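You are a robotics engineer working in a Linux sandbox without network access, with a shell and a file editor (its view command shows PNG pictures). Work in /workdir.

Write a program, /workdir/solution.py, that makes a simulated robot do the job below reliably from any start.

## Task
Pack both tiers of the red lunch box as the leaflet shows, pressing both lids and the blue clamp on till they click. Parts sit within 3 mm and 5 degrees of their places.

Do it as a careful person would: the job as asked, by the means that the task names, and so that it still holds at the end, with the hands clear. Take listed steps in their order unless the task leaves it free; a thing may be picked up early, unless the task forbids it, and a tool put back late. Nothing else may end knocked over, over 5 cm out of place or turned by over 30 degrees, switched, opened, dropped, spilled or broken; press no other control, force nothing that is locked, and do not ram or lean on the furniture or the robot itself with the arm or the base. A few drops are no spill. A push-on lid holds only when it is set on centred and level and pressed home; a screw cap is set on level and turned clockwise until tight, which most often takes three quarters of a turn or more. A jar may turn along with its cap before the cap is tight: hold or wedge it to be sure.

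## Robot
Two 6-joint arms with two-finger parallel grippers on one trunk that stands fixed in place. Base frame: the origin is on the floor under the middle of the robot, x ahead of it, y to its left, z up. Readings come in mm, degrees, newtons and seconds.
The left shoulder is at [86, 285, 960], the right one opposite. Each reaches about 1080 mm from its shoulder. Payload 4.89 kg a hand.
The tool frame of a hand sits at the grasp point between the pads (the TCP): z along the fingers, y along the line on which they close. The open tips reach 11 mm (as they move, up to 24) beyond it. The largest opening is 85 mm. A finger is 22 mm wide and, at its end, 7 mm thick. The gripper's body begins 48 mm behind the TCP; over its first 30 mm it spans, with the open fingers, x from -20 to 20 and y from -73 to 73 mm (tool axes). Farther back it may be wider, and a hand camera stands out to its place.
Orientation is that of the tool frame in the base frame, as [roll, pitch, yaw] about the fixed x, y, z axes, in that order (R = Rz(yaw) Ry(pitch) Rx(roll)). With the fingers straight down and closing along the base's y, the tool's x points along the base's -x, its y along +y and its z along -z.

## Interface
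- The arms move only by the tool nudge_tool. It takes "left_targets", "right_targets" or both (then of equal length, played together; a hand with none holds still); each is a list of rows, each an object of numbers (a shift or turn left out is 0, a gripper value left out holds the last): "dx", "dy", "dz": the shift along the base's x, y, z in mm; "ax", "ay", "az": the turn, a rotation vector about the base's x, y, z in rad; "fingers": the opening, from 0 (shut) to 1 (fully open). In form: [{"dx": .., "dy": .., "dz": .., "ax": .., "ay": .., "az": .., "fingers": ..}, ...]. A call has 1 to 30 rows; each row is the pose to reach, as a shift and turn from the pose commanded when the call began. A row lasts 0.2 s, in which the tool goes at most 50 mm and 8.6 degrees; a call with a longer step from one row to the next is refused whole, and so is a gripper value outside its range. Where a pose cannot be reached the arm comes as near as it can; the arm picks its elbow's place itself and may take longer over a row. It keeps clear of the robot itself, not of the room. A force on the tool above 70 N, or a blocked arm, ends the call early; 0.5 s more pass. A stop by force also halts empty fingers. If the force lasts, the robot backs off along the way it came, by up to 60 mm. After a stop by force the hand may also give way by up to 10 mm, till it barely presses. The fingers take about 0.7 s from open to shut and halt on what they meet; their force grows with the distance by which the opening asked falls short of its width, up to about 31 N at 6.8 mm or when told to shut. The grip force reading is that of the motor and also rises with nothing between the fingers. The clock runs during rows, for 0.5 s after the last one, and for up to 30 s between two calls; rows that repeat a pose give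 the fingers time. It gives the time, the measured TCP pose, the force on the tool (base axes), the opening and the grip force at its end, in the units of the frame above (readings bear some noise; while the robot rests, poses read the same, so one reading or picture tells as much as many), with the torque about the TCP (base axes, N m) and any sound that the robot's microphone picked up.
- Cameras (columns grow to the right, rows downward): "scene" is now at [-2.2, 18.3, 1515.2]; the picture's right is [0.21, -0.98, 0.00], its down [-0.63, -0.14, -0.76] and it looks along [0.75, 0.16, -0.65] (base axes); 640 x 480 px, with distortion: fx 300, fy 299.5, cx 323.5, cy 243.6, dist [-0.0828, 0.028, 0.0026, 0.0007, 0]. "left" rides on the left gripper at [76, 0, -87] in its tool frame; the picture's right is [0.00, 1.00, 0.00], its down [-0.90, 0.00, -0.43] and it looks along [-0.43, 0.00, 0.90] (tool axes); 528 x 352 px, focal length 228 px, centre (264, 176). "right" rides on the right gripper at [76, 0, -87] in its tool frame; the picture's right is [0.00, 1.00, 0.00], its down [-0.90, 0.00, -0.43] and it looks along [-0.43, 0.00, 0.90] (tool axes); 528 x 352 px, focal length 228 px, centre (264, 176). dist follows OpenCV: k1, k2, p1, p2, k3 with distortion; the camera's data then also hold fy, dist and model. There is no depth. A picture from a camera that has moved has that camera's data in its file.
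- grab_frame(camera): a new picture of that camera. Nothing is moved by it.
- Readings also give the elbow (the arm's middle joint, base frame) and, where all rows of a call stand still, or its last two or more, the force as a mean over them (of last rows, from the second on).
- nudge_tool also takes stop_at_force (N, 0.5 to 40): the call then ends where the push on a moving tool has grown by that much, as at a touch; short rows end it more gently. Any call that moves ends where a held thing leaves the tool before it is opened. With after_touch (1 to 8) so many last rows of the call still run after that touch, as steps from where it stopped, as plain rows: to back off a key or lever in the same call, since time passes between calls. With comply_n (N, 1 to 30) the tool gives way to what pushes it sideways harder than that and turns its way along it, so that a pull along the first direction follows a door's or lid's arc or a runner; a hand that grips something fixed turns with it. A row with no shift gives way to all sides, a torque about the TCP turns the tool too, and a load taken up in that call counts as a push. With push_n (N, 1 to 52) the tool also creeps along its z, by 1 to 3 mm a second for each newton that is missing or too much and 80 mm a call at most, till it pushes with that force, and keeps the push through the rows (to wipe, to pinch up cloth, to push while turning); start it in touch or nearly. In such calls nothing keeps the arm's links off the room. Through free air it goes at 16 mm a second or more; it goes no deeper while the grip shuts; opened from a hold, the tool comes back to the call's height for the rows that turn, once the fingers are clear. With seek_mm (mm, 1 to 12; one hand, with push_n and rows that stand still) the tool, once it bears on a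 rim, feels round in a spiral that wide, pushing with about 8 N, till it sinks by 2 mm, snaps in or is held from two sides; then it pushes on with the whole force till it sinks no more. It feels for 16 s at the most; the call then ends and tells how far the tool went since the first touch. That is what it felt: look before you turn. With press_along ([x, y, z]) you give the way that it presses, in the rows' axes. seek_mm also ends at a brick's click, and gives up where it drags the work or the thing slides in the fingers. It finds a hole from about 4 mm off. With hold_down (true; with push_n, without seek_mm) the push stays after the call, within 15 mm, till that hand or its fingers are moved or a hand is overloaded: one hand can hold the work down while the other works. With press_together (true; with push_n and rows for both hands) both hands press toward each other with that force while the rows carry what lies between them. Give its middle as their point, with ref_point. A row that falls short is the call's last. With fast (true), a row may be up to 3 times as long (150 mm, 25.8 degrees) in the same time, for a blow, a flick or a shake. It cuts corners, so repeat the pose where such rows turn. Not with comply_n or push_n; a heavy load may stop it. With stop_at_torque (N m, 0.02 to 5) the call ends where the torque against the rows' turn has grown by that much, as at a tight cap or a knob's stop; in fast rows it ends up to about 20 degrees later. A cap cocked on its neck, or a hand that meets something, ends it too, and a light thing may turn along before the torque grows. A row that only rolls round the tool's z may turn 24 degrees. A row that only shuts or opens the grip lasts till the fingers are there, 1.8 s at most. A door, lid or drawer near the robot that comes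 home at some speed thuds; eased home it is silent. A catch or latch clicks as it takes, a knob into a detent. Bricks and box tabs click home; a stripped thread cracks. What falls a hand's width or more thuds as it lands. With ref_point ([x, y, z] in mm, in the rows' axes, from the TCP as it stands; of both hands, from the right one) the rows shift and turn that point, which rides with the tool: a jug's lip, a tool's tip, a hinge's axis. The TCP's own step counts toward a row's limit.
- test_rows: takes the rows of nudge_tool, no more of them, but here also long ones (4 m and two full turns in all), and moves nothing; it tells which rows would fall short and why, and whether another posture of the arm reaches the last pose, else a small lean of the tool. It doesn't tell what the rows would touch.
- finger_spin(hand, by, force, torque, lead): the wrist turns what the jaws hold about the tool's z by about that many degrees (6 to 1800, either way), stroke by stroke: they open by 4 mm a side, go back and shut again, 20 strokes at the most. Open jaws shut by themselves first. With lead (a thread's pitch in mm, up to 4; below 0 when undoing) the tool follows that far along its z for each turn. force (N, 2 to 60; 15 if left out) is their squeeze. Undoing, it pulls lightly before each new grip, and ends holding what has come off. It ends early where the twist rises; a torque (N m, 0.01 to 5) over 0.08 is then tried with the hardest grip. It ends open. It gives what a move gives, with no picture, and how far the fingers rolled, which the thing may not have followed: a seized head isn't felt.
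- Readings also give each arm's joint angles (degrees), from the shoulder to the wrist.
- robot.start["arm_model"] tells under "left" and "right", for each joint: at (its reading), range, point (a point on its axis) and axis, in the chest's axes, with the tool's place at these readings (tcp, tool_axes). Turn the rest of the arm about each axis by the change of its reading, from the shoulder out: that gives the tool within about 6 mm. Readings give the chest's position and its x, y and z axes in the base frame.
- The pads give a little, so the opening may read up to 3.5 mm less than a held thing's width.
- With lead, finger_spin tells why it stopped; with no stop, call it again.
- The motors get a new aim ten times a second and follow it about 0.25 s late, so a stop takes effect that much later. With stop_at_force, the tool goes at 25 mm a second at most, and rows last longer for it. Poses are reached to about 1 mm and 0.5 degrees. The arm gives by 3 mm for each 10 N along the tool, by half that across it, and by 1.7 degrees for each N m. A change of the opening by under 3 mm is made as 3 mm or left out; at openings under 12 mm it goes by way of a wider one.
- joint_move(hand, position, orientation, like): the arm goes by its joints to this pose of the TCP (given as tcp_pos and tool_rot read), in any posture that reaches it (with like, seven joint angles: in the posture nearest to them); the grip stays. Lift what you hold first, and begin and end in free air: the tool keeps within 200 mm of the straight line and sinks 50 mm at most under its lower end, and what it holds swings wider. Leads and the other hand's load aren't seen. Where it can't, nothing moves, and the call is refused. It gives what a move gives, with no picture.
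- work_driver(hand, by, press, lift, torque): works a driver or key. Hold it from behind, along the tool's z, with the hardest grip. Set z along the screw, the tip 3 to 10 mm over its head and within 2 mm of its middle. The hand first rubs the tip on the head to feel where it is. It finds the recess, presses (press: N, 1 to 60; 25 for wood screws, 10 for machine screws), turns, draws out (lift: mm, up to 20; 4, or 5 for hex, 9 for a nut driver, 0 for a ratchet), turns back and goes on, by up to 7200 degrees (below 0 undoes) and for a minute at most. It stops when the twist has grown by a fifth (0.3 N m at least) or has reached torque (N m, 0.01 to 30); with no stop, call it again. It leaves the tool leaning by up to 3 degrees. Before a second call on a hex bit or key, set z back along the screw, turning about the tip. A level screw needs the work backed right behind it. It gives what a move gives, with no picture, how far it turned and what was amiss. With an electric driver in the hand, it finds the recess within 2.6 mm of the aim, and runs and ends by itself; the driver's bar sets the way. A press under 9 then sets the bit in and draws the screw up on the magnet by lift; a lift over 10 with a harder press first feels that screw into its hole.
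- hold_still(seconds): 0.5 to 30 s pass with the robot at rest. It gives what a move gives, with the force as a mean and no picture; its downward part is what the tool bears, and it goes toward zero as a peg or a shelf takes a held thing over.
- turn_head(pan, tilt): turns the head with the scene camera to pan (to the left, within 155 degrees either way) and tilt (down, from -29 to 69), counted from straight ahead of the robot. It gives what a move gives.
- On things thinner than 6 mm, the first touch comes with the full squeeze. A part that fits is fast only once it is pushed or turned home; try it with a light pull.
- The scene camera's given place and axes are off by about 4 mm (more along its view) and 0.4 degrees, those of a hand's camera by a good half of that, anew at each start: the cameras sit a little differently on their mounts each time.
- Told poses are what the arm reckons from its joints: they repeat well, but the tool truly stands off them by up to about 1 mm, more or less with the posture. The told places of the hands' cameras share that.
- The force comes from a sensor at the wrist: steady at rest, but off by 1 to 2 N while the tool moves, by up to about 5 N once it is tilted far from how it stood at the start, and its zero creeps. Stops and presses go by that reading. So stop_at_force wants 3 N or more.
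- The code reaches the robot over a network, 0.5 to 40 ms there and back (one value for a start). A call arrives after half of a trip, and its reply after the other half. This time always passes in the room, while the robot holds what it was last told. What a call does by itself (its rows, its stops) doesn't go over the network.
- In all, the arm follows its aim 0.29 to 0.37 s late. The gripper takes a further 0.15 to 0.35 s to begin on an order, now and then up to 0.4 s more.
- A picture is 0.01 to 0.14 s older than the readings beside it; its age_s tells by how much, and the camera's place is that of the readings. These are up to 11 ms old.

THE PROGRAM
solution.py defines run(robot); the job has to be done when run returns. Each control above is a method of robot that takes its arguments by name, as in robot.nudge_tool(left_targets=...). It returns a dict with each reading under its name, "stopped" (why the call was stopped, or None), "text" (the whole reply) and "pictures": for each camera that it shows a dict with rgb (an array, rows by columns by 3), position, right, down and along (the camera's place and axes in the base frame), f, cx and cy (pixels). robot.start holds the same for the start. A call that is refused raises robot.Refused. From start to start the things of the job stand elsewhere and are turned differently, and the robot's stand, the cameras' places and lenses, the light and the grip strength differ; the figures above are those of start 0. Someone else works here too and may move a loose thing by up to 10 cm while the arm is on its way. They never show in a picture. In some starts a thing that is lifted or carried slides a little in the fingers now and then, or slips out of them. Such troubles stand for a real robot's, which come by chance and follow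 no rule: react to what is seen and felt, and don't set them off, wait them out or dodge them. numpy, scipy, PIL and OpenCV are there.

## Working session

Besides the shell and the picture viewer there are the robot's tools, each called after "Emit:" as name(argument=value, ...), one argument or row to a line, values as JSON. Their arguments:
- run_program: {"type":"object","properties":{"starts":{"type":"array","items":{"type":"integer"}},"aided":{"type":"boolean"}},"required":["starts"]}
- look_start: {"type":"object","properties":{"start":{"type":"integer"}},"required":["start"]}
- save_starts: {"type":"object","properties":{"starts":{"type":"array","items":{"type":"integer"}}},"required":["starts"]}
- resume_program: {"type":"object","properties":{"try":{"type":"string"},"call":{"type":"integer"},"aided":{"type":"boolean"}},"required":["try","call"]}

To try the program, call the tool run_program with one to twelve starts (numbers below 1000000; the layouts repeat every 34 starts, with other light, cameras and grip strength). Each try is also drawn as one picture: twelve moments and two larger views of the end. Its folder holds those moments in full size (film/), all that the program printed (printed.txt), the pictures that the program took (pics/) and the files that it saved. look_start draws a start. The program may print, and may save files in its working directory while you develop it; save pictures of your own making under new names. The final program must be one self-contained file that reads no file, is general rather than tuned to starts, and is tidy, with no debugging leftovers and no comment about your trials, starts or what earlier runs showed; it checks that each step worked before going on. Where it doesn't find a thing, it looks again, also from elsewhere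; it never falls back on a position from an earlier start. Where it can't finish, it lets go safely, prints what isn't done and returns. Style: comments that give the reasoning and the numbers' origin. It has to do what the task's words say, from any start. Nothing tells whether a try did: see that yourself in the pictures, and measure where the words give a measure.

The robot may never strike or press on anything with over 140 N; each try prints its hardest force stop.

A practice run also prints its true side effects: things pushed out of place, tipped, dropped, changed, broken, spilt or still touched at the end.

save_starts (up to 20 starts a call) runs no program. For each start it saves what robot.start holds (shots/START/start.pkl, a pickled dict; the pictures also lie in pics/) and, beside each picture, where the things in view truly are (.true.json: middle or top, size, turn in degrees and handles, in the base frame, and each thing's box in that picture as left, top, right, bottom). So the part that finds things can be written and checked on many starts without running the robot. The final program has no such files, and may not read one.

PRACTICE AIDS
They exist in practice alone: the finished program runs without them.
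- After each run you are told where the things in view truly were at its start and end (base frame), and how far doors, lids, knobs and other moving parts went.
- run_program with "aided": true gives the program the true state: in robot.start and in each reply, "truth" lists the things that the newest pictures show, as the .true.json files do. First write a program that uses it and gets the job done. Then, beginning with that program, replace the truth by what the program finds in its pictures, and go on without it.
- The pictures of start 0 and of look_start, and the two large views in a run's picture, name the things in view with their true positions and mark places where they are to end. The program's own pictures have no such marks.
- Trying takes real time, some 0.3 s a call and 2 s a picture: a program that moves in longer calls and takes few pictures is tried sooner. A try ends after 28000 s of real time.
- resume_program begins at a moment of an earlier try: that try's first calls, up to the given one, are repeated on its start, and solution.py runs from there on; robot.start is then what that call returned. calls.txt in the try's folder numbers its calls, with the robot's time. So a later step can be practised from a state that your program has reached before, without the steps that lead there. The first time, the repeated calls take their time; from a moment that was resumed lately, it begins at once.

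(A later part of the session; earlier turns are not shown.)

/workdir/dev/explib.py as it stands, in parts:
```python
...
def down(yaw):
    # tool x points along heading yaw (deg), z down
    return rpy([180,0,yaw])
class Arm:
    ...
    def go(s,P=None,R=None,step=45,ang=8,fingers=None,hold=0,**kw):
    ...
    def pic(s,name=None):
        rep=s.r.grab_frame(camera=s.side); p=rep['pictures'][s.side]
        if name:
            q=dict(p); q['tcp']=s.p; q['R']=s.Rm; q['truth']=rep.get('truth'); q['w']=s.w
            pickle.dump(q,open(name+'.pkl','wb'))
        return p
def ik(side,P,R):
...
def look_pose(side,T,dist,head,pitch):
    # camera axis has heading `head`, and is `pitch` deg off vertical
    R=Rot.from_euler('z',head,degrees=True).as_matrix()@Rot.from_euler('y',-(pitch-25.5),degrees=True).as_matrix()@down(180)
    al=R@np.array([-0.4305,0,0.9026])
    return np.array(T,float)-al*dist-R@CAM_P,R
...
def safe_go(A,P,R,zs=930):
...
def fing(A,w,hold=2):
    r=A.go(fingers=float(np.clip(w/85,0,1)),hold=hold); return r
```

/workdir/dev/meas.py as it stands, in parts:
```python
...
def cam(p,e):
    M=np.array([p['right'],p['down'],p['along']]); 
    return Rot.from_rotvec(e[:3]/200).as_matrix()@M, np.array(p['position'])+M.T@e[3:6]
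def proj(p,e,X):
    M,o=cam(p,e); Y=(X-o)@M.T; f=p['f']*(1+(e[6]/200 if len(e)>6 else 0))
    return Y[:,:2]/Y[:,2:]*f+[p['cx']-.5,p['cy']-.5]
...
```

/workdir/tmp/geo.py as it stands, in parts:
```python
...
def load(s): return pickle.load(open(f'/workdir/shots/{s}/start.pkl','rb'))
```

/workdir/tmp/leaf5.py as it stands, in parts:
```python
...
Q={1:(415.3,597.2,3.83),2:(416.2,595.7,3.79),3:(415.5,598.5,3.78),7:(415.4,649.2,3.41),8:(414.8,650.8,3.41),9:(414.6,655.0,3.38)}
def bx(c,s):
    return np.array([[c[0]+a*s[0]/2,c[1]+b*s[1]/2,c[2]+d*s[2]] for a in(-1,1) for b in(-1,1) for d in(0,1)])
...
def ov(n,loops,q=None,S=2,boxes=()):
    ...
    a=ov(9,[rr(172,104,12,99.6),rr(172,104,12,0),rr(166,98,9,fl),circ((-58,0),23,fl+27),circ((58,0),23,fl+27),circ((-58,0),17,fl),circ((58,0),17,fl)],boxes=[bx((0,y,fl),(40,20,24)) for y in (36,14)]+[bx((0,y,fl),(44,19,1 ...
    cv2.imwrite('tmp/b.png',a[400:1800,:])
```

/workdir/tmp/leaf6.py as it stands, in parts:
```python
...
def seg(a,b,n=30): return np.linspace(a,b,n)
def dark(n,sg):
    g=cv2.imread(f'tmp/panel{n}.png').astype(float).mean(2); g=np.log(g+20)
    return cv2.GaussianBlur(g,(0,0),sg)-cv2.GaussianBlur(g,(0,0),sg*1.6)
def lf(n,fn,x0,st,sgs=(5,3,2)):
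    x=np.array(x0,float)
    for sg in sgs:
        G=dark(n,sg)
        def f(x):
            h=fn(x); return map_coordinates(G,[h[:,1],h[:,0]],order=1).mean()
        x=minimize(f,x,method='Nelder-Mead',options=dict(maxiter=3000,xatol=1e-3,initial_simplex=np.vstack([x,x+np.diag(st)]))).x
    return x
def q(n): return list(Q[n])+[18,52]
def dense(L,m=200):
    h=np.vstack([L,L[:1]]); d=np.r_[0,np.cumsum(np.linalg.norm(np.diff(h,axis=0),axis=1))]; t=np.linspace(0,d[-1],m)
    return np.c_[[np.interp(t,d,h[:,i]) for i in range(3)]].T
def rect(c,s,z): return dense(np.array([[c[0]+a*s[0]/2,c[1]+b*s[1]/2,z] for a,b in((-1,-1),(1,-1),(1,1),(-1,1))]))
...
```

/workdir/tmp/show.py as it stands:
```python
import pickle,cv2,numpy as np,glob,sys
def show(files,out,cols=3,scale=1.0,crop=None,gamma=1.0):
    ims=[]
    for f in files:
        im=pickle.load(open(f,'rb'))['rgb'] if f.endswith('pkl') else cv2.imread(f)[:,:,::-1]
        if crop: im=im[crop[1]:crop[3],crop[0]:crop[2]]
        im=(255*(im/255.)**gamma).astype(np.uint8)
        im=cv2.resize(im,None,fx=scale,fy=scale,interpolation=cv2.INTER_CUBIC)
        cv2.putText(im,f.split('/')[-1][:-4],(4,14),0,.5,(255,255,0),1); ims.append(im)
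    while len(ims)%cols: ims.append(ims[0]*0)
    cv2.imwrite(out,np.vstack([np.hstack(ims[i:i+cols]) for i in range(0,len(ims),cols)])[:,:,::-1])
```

View /workdir/tmp/a.png

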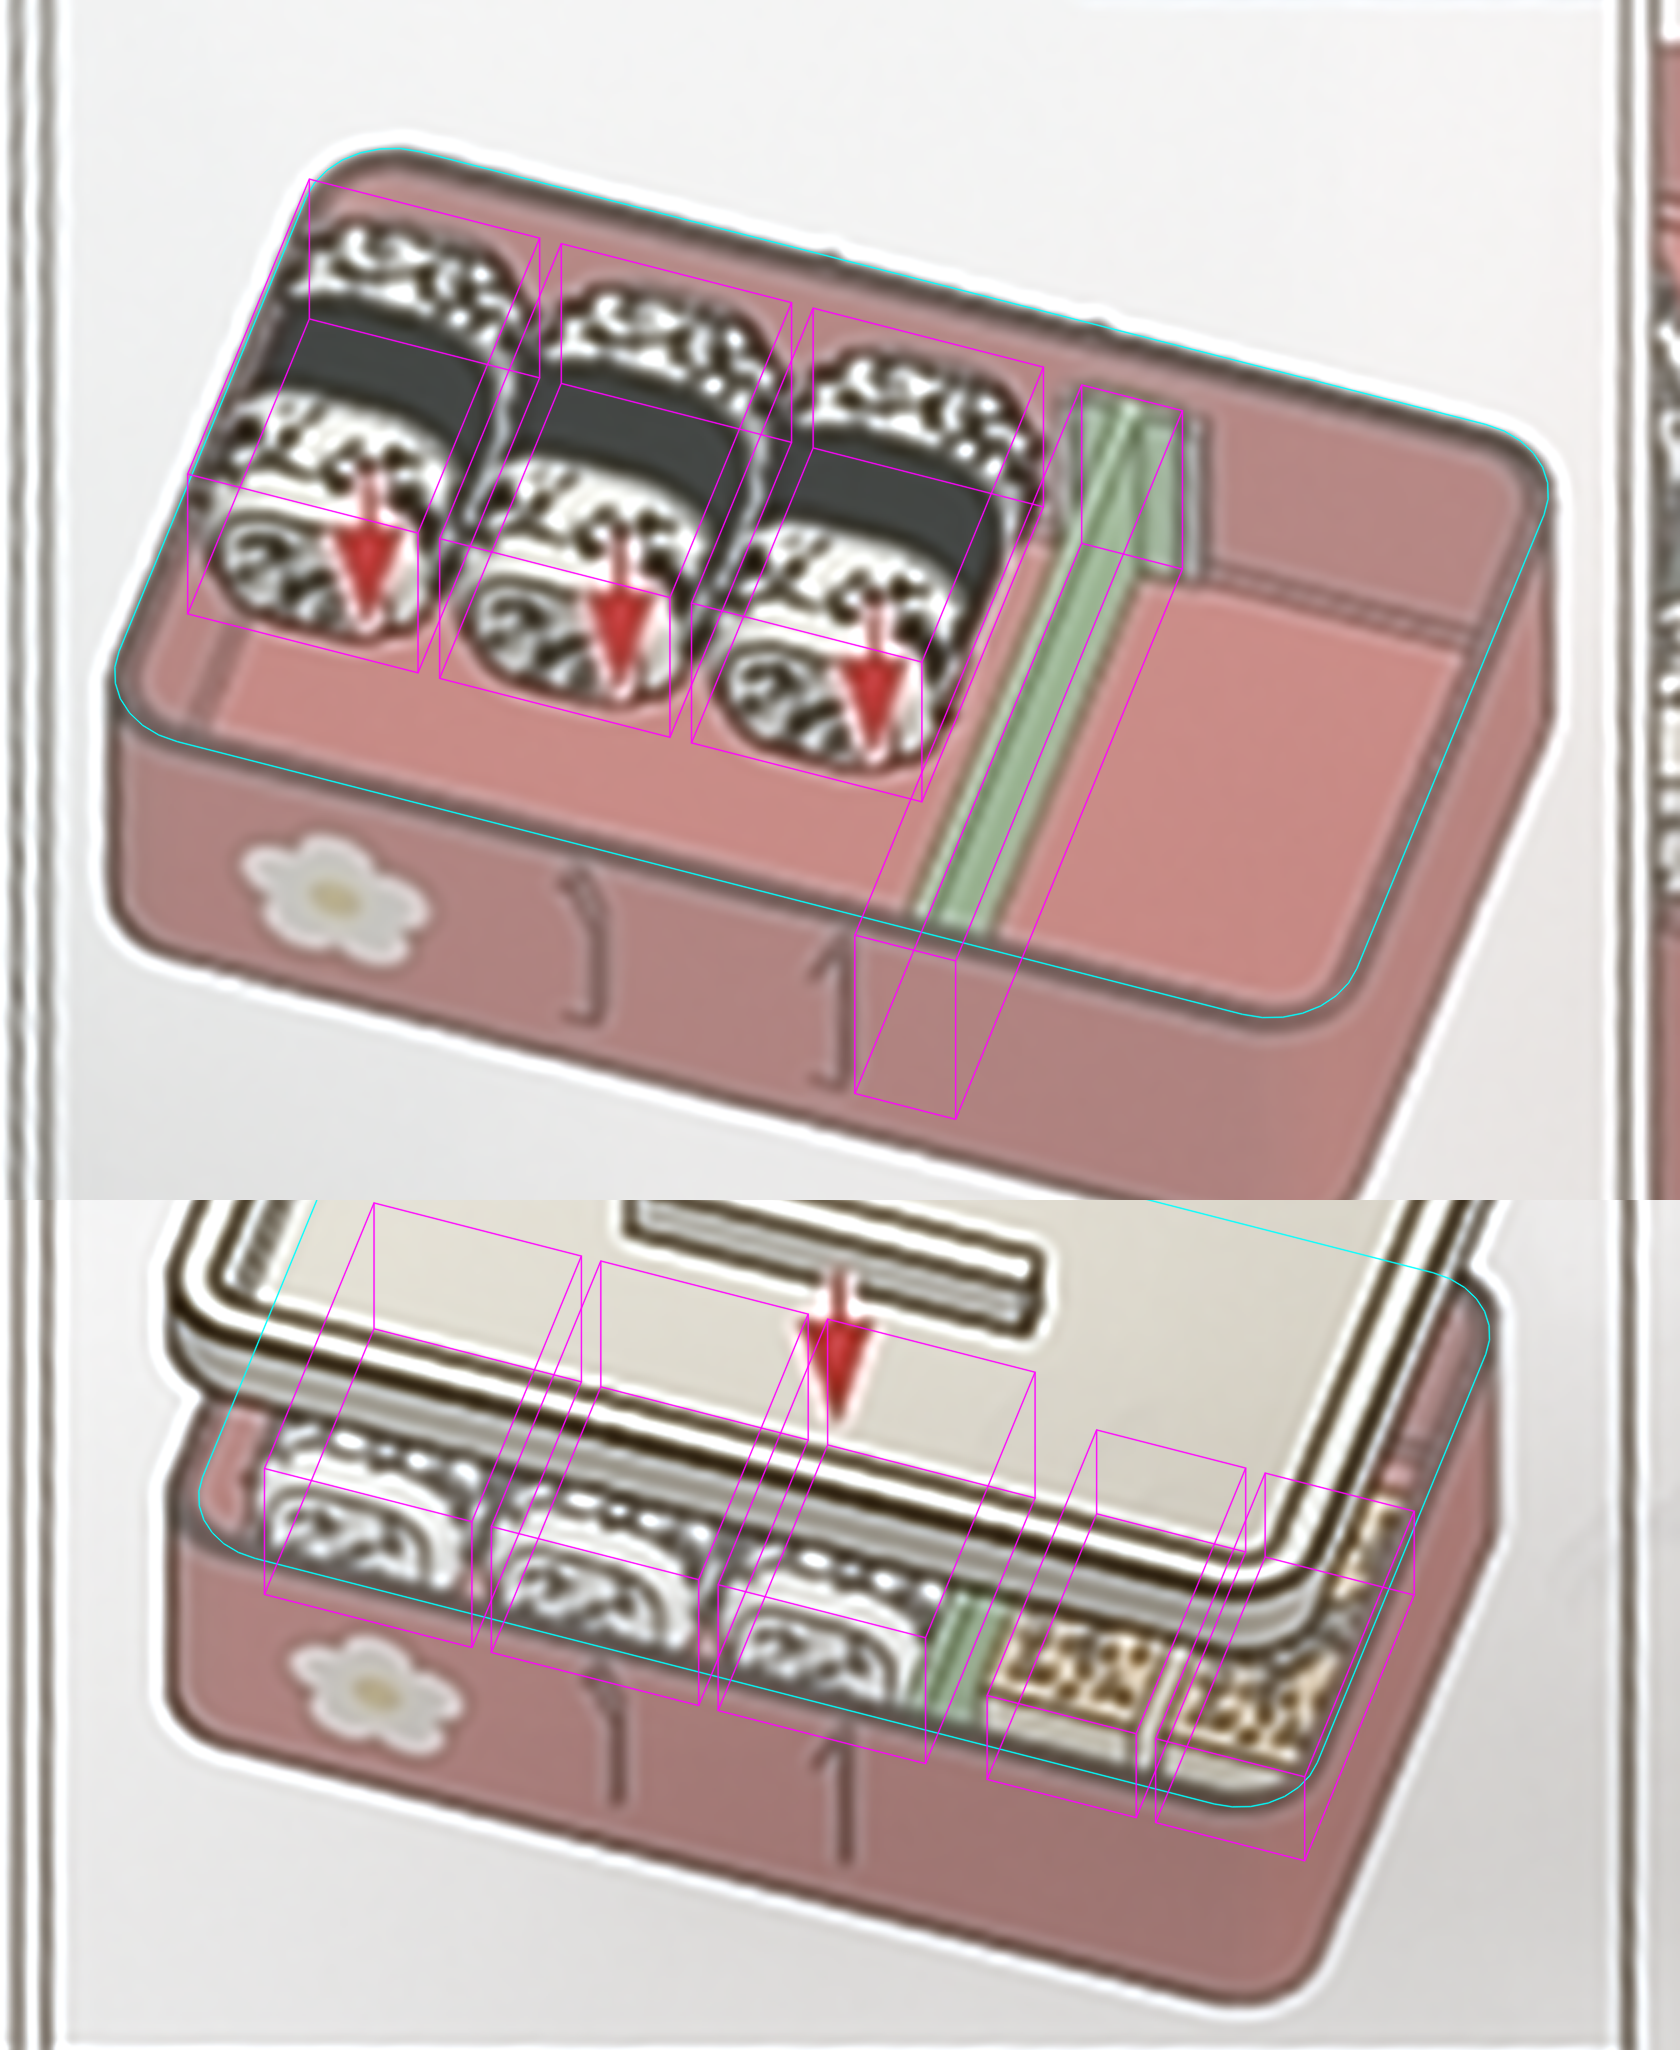

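```bash
cd /workdir; cat > tmp/leaf7.py <<'E'
import sys; sys.path.insert(0,'tmp')
from leaf6 import *
Q.update(pickle.load(open('tmp/Q.pkl','rb')))
low=dense(rr(173,105,12.5,-.3),400); low=low[(low[:,1]<-39)&(low[:,0]>-80)|(low[:,0]>84)&(low[:,1]<40)]
def lowsil(x,H=40):
    qq=[x[0],x[1],x[2],18,52]; P=proj(dense(rr(173,105,12.5,0),600),qq); l=P[P[:,0].argmin()]; r=P[P[:,0].argmax()]
    return np.vstack([proj(low,qq),seg(l,l-[0,H*x[2]*.61],60),seg(r,r-[0,H*x[2]*.61],60)])
for n,x0 in [(2,Q[2]),(3,Q[3]),(5,(416,650,3.48)),(7,Q[7]),(8,Q[8]),(9,Q[9]),(10,Q[10]),(11,(415,660,3.3))]:
    x=lf(n,lowsil,x0,[2,2,.02],(4,3,2)); print(n,x.round(3)); Q[n]=tuple(x)
# panel 4: rim corner
rim=dense(rr(172.5,104.5,12.2,46),600); rim=rim[(rim[:,0]>15)]
best=[]
for s in (6.2,6.5,6.8):
  for du in (-15,0,15):
   for dv in (-15,0,15):
    u0=672-94.7*s+du; v0=295+(52*.95*.788-80*.309*.788+46*.616)*s+dv-0
    def fn(x): 
        qq=list(x)+[18,52]; return proj(rim,qq)
    x=lf(4,fn,(u0,v0,s),[5,5,.1],(8,4,2)); h=fn(x); best.append((map_coordinates(dark(4,2),[h[:,1],h[:,0]],order=1).mean(),tuple(x)))
best.sort(); print(best[:3]); Q[4]=best[0][1]
pickle.dump(Q,open('tmp/Q.pkl','wb'))
for n in (2,3,4,5,7,8,9,10,11):
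    im=cv2.imread(f'tmp/panel{n}.png').astype(float); b,g,r=im.transpose(2,0,1)
    m=((r>150)&(g<85)&(b<85)&(abs(g-b)<14)).astype(np.uint8); m[:210]=0
    k,lab,st,c=cv2.connectedComponentsWithStats(m)
    for i in range(1,k):
        if 300<st[i,4]<2500:
            ys,xs=np.nonzero(lab==i); u=xs.mean(); v=ys.mean()
            print(n,'arrow',st[i],'U',round((u-Q[n][0])/Q[n][2],2),'X if Y=0',round((u-Q[n][0])/Q[n][2]/np.cos(np.radians(18)),2),'V',round((v-Q[n][1])/Q[n][2],2), 'Vtip',round((ys.max()-Q[n][1])/Q[n][2],2))
for X in (41,68):
    print('toast',lf(4,lambda x:proj(rect(x[:2],x[2:],3+36+20),q(4)),[X,0,23,52],[1,1,1,1],(5,3,2)).round(2))
ims=[ov(4,[rr(172,104,12,46),rr(172,104,12,0)],q(4),boxes=[bx((x,0,3+36),(23,52,20)) for x in (41,68)]+[bx((25,0,3),(14,97,34)),bx((6,0,3),(32,52,30))])[400:1600],
 ov(5,[rr(172,104,12,46)],q(5),boxes=[bx((x,0,3),(32,52,30)) for x in (-65,-29.5,6)]+[bx((x,0,3),(23,52,20)) for x in (41,68)])[1000:1550]]
cv2.imwrite('tmp/a.png',np.vstack(ims))
E
python tmp/leaf7.py
```

```text
2 [416.019 593.789   3.772]
3 [415.332 596.844   3.765]
5 [415.913 647.893   3.466]
7 [414.913 646.336   3.403]
8 [414.517 649.394   3.399]
9 [414.017 652.118   3.373]
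10 [415.336 674.246   2.998]
11 [416.37  653.221   3.324]
[(np.float64(-0.030292557200380554), (np.float64(99.93253054337328), np.float64(592.275189665077), np.float64(5.9676524460743465))), (np.float64(-0.030292556976190658), (np.float64(99.93219644004978), np.float64(592.2749422214881), np.float64(5.967647992457355))), (np.float64(-0.026851420184171255), (np.float64(108.88428929653021), np.float64(633.818067221986), np.float64(6.515525630678932)))]
2 arrow [501 541  24  38 501] U 25.51 X if Y=0 26.82 V -10.1 Vtip -4.19
3 arrow [170 462  27  40 585] U -61.64 X if Y=0 -64.81 V -31.52 Vtip -25.46
3 arrow [297 494  26  41 578] U -28.03 X if Y=0 -29.47 V -22.83 Vtip -16.69
3 arrow [423 528  26  40 565] U 5.56 X if Y=0 5.85 V -14.07 Vtip -7.93
4 arrow [325 556  26  37 558] U 39.78 X if Y=0 41.83 V -3.39 Vtip -0.05
4 arrow [483 596  26  36 558] U 66.28 X if Y=0 69.69 V 3.3 Vtip 6.49
5 arrow [404 507  28  41 613] U 0.58 X if Y=0 0.61 V -35.51 Vtip -29.11
7 arrow [216 408  24  38 475] U -55.14 X if Y=0 -57.97 V -65.65 Vtip -59.16
7 arrow [594 505  25  39 540] U 56.16 X if Y=0 59.05 V -37.11 Vtip -30.37
8 arrow [418 427  25  42 584] U 4.39 X if Y=0 4.61 V -60.49 Vtip -53.37
8 arrow [390 498  28  42 620] U -3.33 X if Y=0 -3.5 V -39.57 Vtip -32.48
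8 arrow [366 558  27  41 591] U -10.47 X if Y=0 -11.01 V -22.06 Vtip -15.12
9 arrow [262 328  27  42 591] U -41.04 X if Y=0 -43.15 V -91.31 Vtip -83.94
9 arrow [618 419  28  43 629] U 64.51 X if Y=0 67.83 V -64.22 Vtip -56.67
9 arrow [ 167  438   60   62 2253] U -65.38 X if Y=0 -68.75 V -54.32 Vtip -45.4
9 arrow [187 512  28  44 620] U -63.4 X if Y=0 -66.66 V -36.35 Vtip -28.8
9 arrow [542 603  29  45 635] U 42.14 X if Y=0 44.31 V -9.33 Vtip -1.52
10 arrow [404 445  28  46 673] U 0.68 X if Y=0 0.71 V -70.21 Vtip -61.46
11 arrow [404 492  24  41 541] U -0.26 X if Y=0 -0.28 V -43.65 Vtip -36.47
toast [40.69 -0.34 24.31 48.34]
toast [68.83 -0.28 23.7  48.47]
```

View /workdir/tmp/a.png

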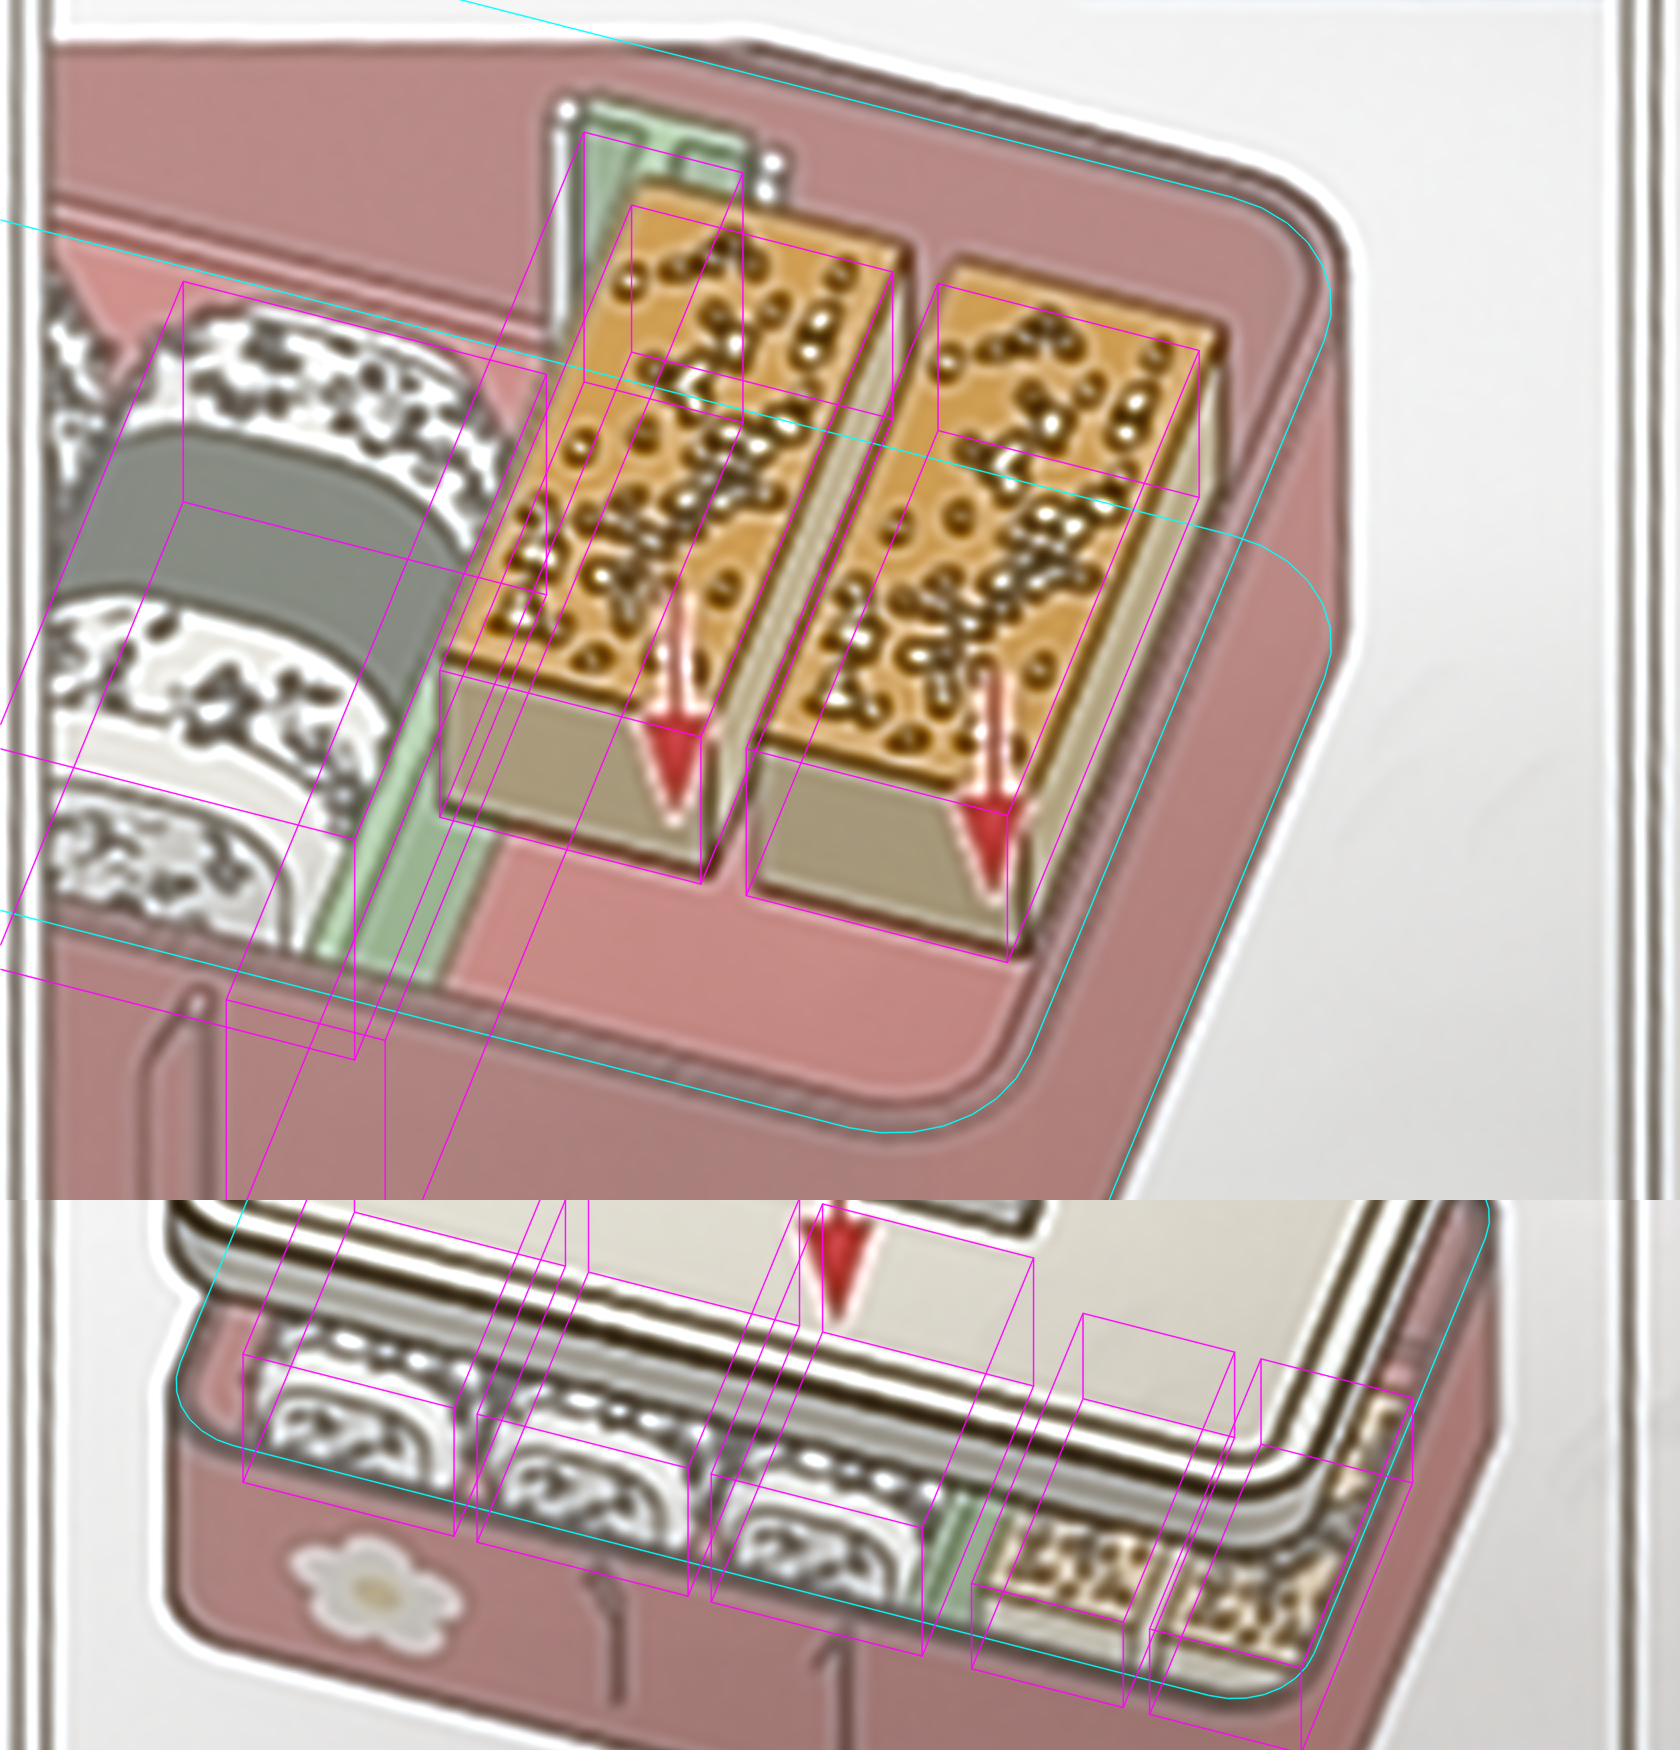

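```bash
cd /workdir; cp solution.py dev/survey_prog.py; cat dev/explib.py > solution.py; cat >> solution.py <<'E'
def run(robot):
    L=Arm(robot,'left'); Rr=Arm(robot,'right')
    T=np.array([600,120,1000.])
    safe_go(Rr,np.array([450,-400,1050.]),down(180))
    safe_go(L,T,down(90))
    C=T+[0,0,35]
    def look(dist,pitch):
        P,R=look_pose('right',C,dist,90,pitch); print(P,ik('right',P,R)); Rr.go(P,R,hold=2)
    look(190,60); look(190,88)
    for w in (85,56,30,0):
        fing(L,w,4); Rr.pic(f'side_{w}'); L.pic(f'own_{w}'); print(w,L.w)
    fing(L,56,4)
    look(260,88)
    L.go(T,down(180),hold=2); Rr.pic('edge_56')
    L.go(T,down(135),hold=2); Rr.pic('diag_56')
    L.go(T,down(180),hold=2); L.go(T,down(270),hold=2); Rr.pic('front_56')
    pickle.dump(dict(T=T),open('T.pkl','wb'))
E
```

```text
(no output)
```

Emit:
run_program(
  starts=[28],
  aided=true,
)

```text
start 28: the program ran to its end; ended at 39 s after 29 calls; force stops 0; side effects: none; picture: runs/009_start28/film.png
truly, at the start (base frame, mm): lunch box middle [877.0, 95.0, 753.0], turned 52.0 degrees; box divider middle [708.0, 102.0, 747.0], turned 119.0 degrees; side dish tier middle [815.0, 330.0, 753.0], turned 172.0 degrees; rice roll middle [894.0, -53.0, 757.0], turned 98.0 degrees; rice roll middle [698.0, -105.0, 757.0], turned 84.0 degrees; rice roll middle [953.0, -113.0, 745.0], turned -102.0 degrees; sesame toast finger middle [772.0, -113.0, 752.0], turned 107.0 degrees; sesame toast finger middle [852.0, -395.0, 740.0], turned 81.0 degrees; salad cup middle [605.0, 66.0, 743.0], turned -1.0 degrees; stew cup middle [678.0, -342.0, 755.0], turned -63.0 degrees; omelette slice middle [719.0, -39.0, 754.0], turned -174.0 degrees; omelette slice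 middle [834.0, -319.0, 754.0], turned -16.0 degrees; small sausage middle [602.0, -49.0, 739.0], turned 95.0 degrees; small sausage middle [783.0, -214.0, 751.0], turned -112.0 degrees; cherry tomato middle [903.0, -222.0, 753.0], turned -111.0 degrees; cherry tomato middle [755.0, -389.0, 741.0], turned 72.0 degrees
truly, at the end (base frame, mm): lunch box middle [877.0, 95.0, 753.0], turned 52.0 degrees; box divider middle [708.0, 102.0, 747.0], turned 119.0 degrees; side dish tier middle [815.0, 330.0, 753.0], turned 172.0 degrees; rice roll middle [894.0, -53.0, 757.0], turned 98.0 degrees; rice roll middle [698.0, -105.0, 757.0], turned 84.0 degrees; rice roll middle [953.0, -113.0, 745.0], turned -102.0 degrees; sesame toast finger middle [772.0, -113.0, 752.0], turned 107.0 degrees; sesame toast finger middle [852.0, -395.0, 740.0], turned 81.0 degrees; salad cup middle [605.0, 66.0, 743.0], turned -1.0 degrees; stew cup middle [678.0, -342.0, 755.0], turned -63.0 degrees; omelette slice middle [719.0, -39.0, 754.0], turned -174.0 degrees; omelette slice middle [834.0, -319.0, 754.0], turned -16.0 degrees; small sausage middle [602.0, -49.0, 739.0], turned 95.0 degrees; small sausage middle [783.0, -214.0, 751.0], turned -112.0 degrees; cherry tomato middle [903.0, -222.0, 753.0], turned -111.0 degrees; cherry tomato middle [755.0, -389.0, 741.0], turned 72.0 degrees
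[ 600.           67.36626015 1101.35139404] {'D': np.float64(619.6343495450566), 'psi': np.float64(20.955477748906322), 'q7': np.float64(-65.07563249469048), 'J4': array([ 509.31351314, -104.43450152, 1276.92035311]), 'W': array([ 600.        ,  -69.70404918, 1300.78993168]), 'q6': np.float64(58.065911285427724)}
[ 600.           42.37707345 1068.87475955] {'D': np.float64(519.4217480761755), 'psi': np.float64(11.607795239761769), 'q7': np.float64(-66.01775394344709), 'J4': array([ 508.63285529, -191.04748439, 1144.56505393]), 'W': array([ 600.        , -172.27954818, 1180.61792395]), 'q6': np.float64(29.672457559527714)}
85 85.3
56 56.4
30 30.4
0 0.0
[ 600.          -27.58083947 1071.31888897] {'D': np.float64(499.00791948807995), 'psi': np.float64(4.587817578911502), 'q7': np.float64(-80.14142129056204), 'J4': array([ 501.47666372, -250.14337691, 1167.87493041]), 'W': array([ 600.        , -242.2374611 , 1183.06205337]), 'q6': np.float64(27.85059733338904)}
```

```bash
cd /workdir; python -c "
import sys,glob; sys.path.insert(0,'tmp')
from show import show
d='runs/009_start28/'
show([d+n+'.pkl' for n in 'side_85 side_56 side_30 edge_56 diag_56 front_56'.split()],'tmp/a.png',2,1.6,gamma=.55)
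"
```

```text
(no output)
```

View /workdir/tmp/a.png

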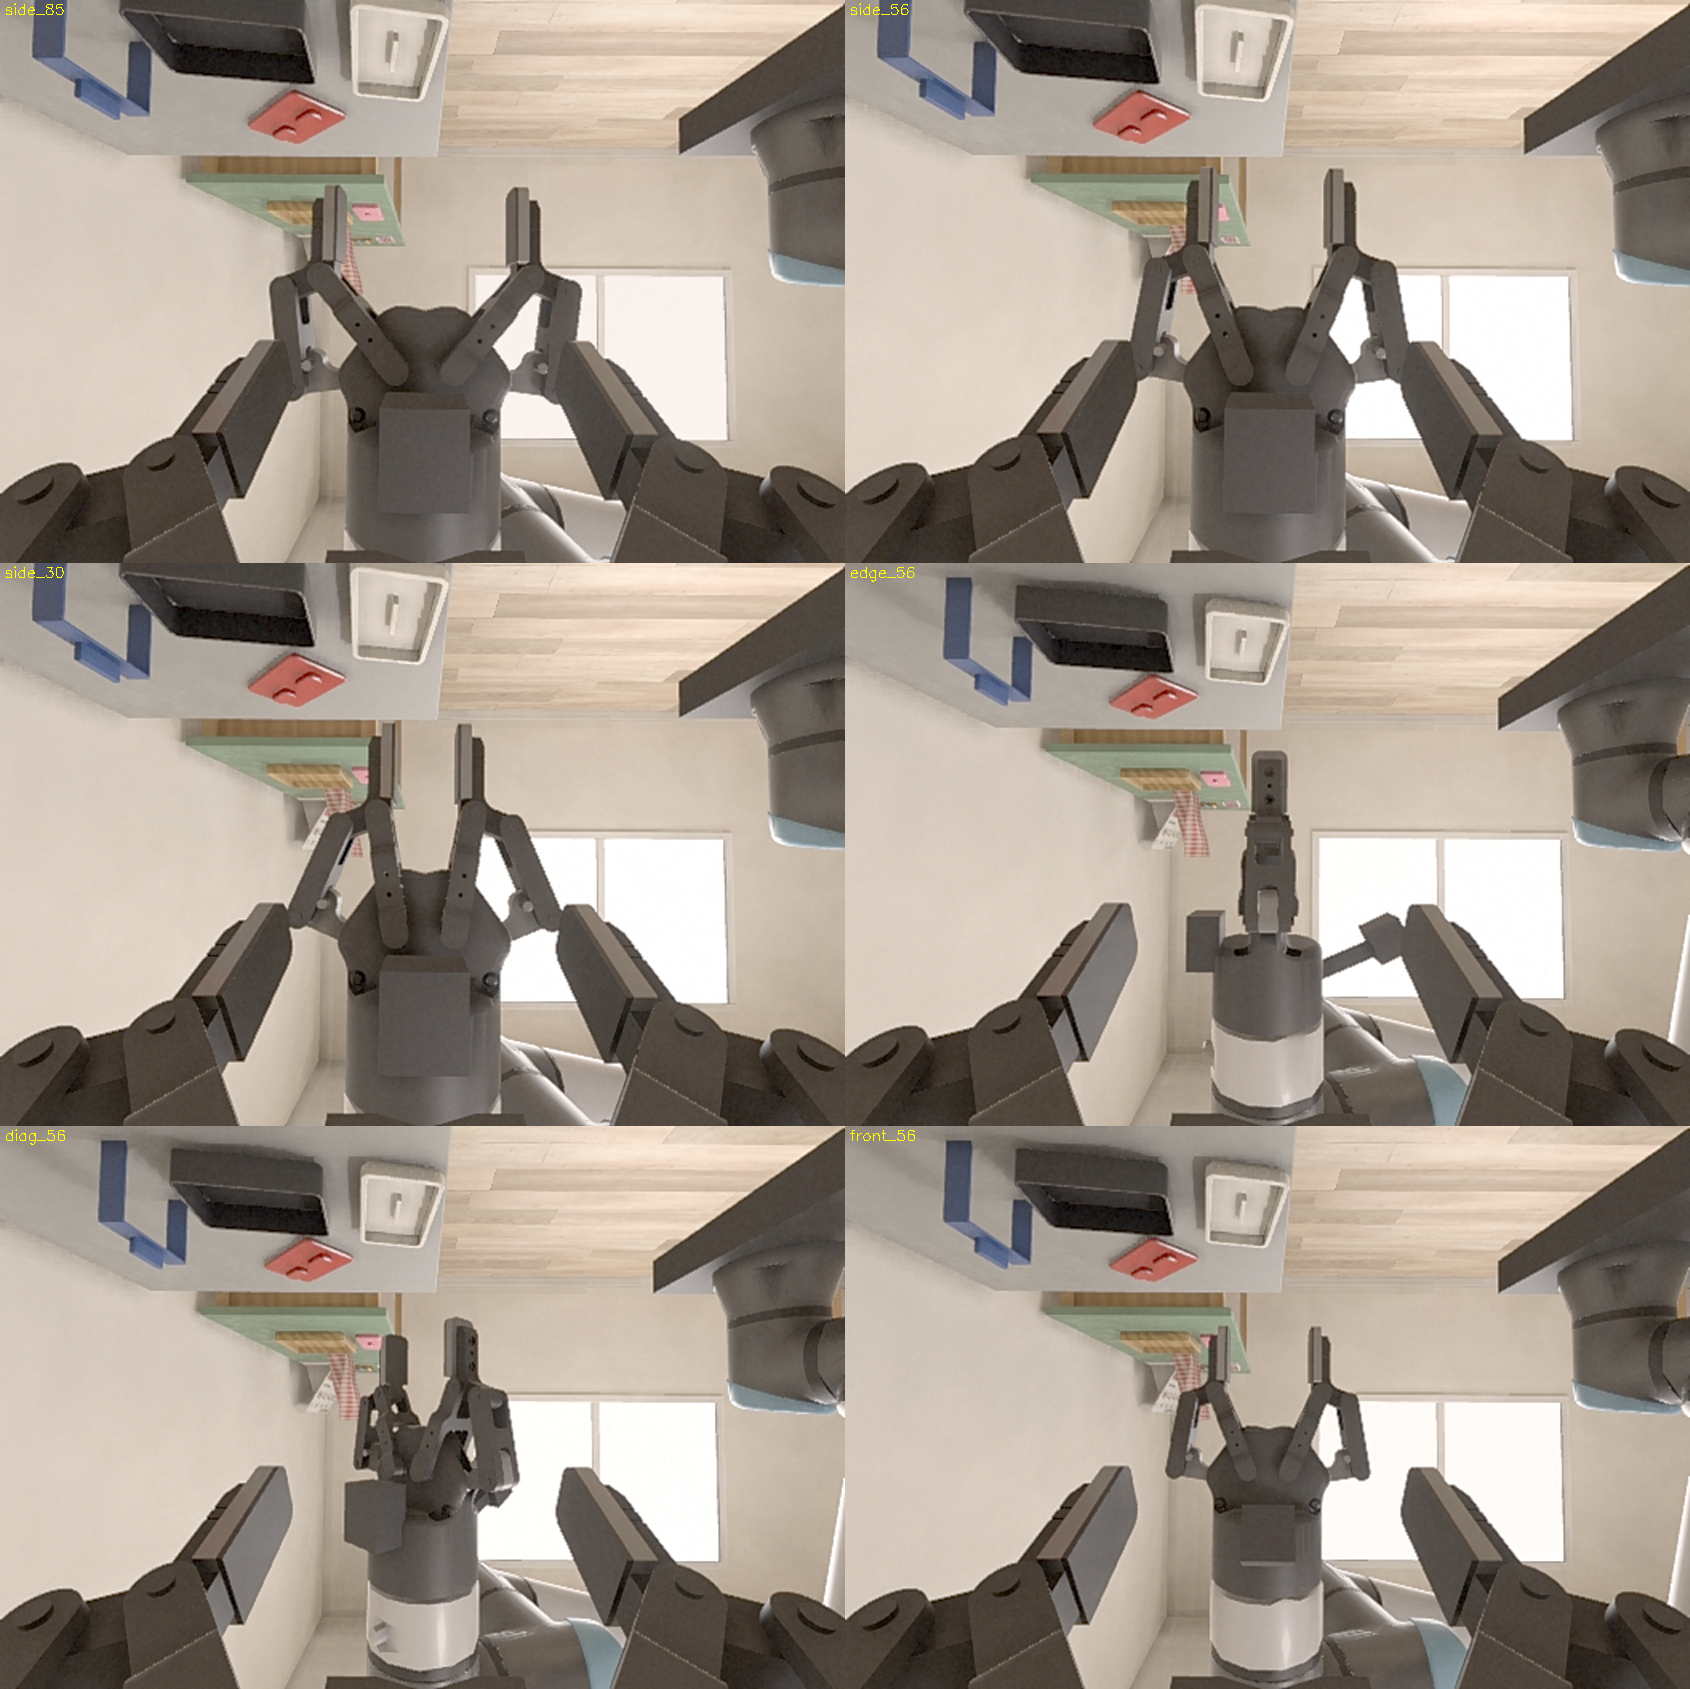

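```bash
cd /workdir; cat > tmp/grip.py <<'E'
import pickle,cv2,numpy as np
d='runs/009_start28/'; T=np.array([600,120,1000.])
def rect(n,h0,h1,z0,z1,S,dy=0):
    p=pickle.load(open(d+n+'.pkl','rb'))
    h,z=np.meshgrid(np.arange(h0,h1,1/S),np.arange(z0,z1,1/S))
    X=np.stack([T[0]+h,T[1]+dy+0*h,T[2]-z],-1)-p['position']; Y=X@np.array([p['right'],p['down'],p['along']]).T
    u=(Y[...,0]/Y[...,2]*p['f']+p['cx']-.5).astype(np.float32); v=(Y[...,1]/Y[...,2]*p['f']+p['cy']-.5).astype(np.float32)
    im=cv2.remap((255*(p['rgb']/255.)**.5).astype(np.uint8),u,v,cv2.INTER_CUBIC)
    for a in range(h0,h1,10): cv2.line(im,((a-h0)*S,0),((a-h0)*S,5000),(0,200,255),1); cv2.putText(im,str(a),((a-h0)*S+2,12),0,.4,(255,0,0))
    for a in range(z0,z1,10): cv2.line(im,(0,(a-z0)*S),(5000,(a-z0)*S),(0,200,255),1); cv2.putText(im,str(a),(0,(a-z0)*S+12),0,.4,(255,0,0))
    return im
a=rect('side_56',-80,80,-80,30,7,-9); b=rect('edge_56',-70,110,-160,30,4,0)
b=b[:770]; b=np.pad(b,((0,a.shape[0]-b.shape[0]),(0,0),(0,0)))
cv2.imwrite('tmp/a.png',np.hstack([a,b])[:,:,::-1])
import sys; sys.path.insert(0,'tmp')
from show import show
show([d+f'own_{w}.pkl' for w in (85,56,30,0)],'tmp/b.png',2,1.5,crop=(0,150,528,352),gamma=.55)
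E
python tmp/grip.py
```

```text
(no output)
```

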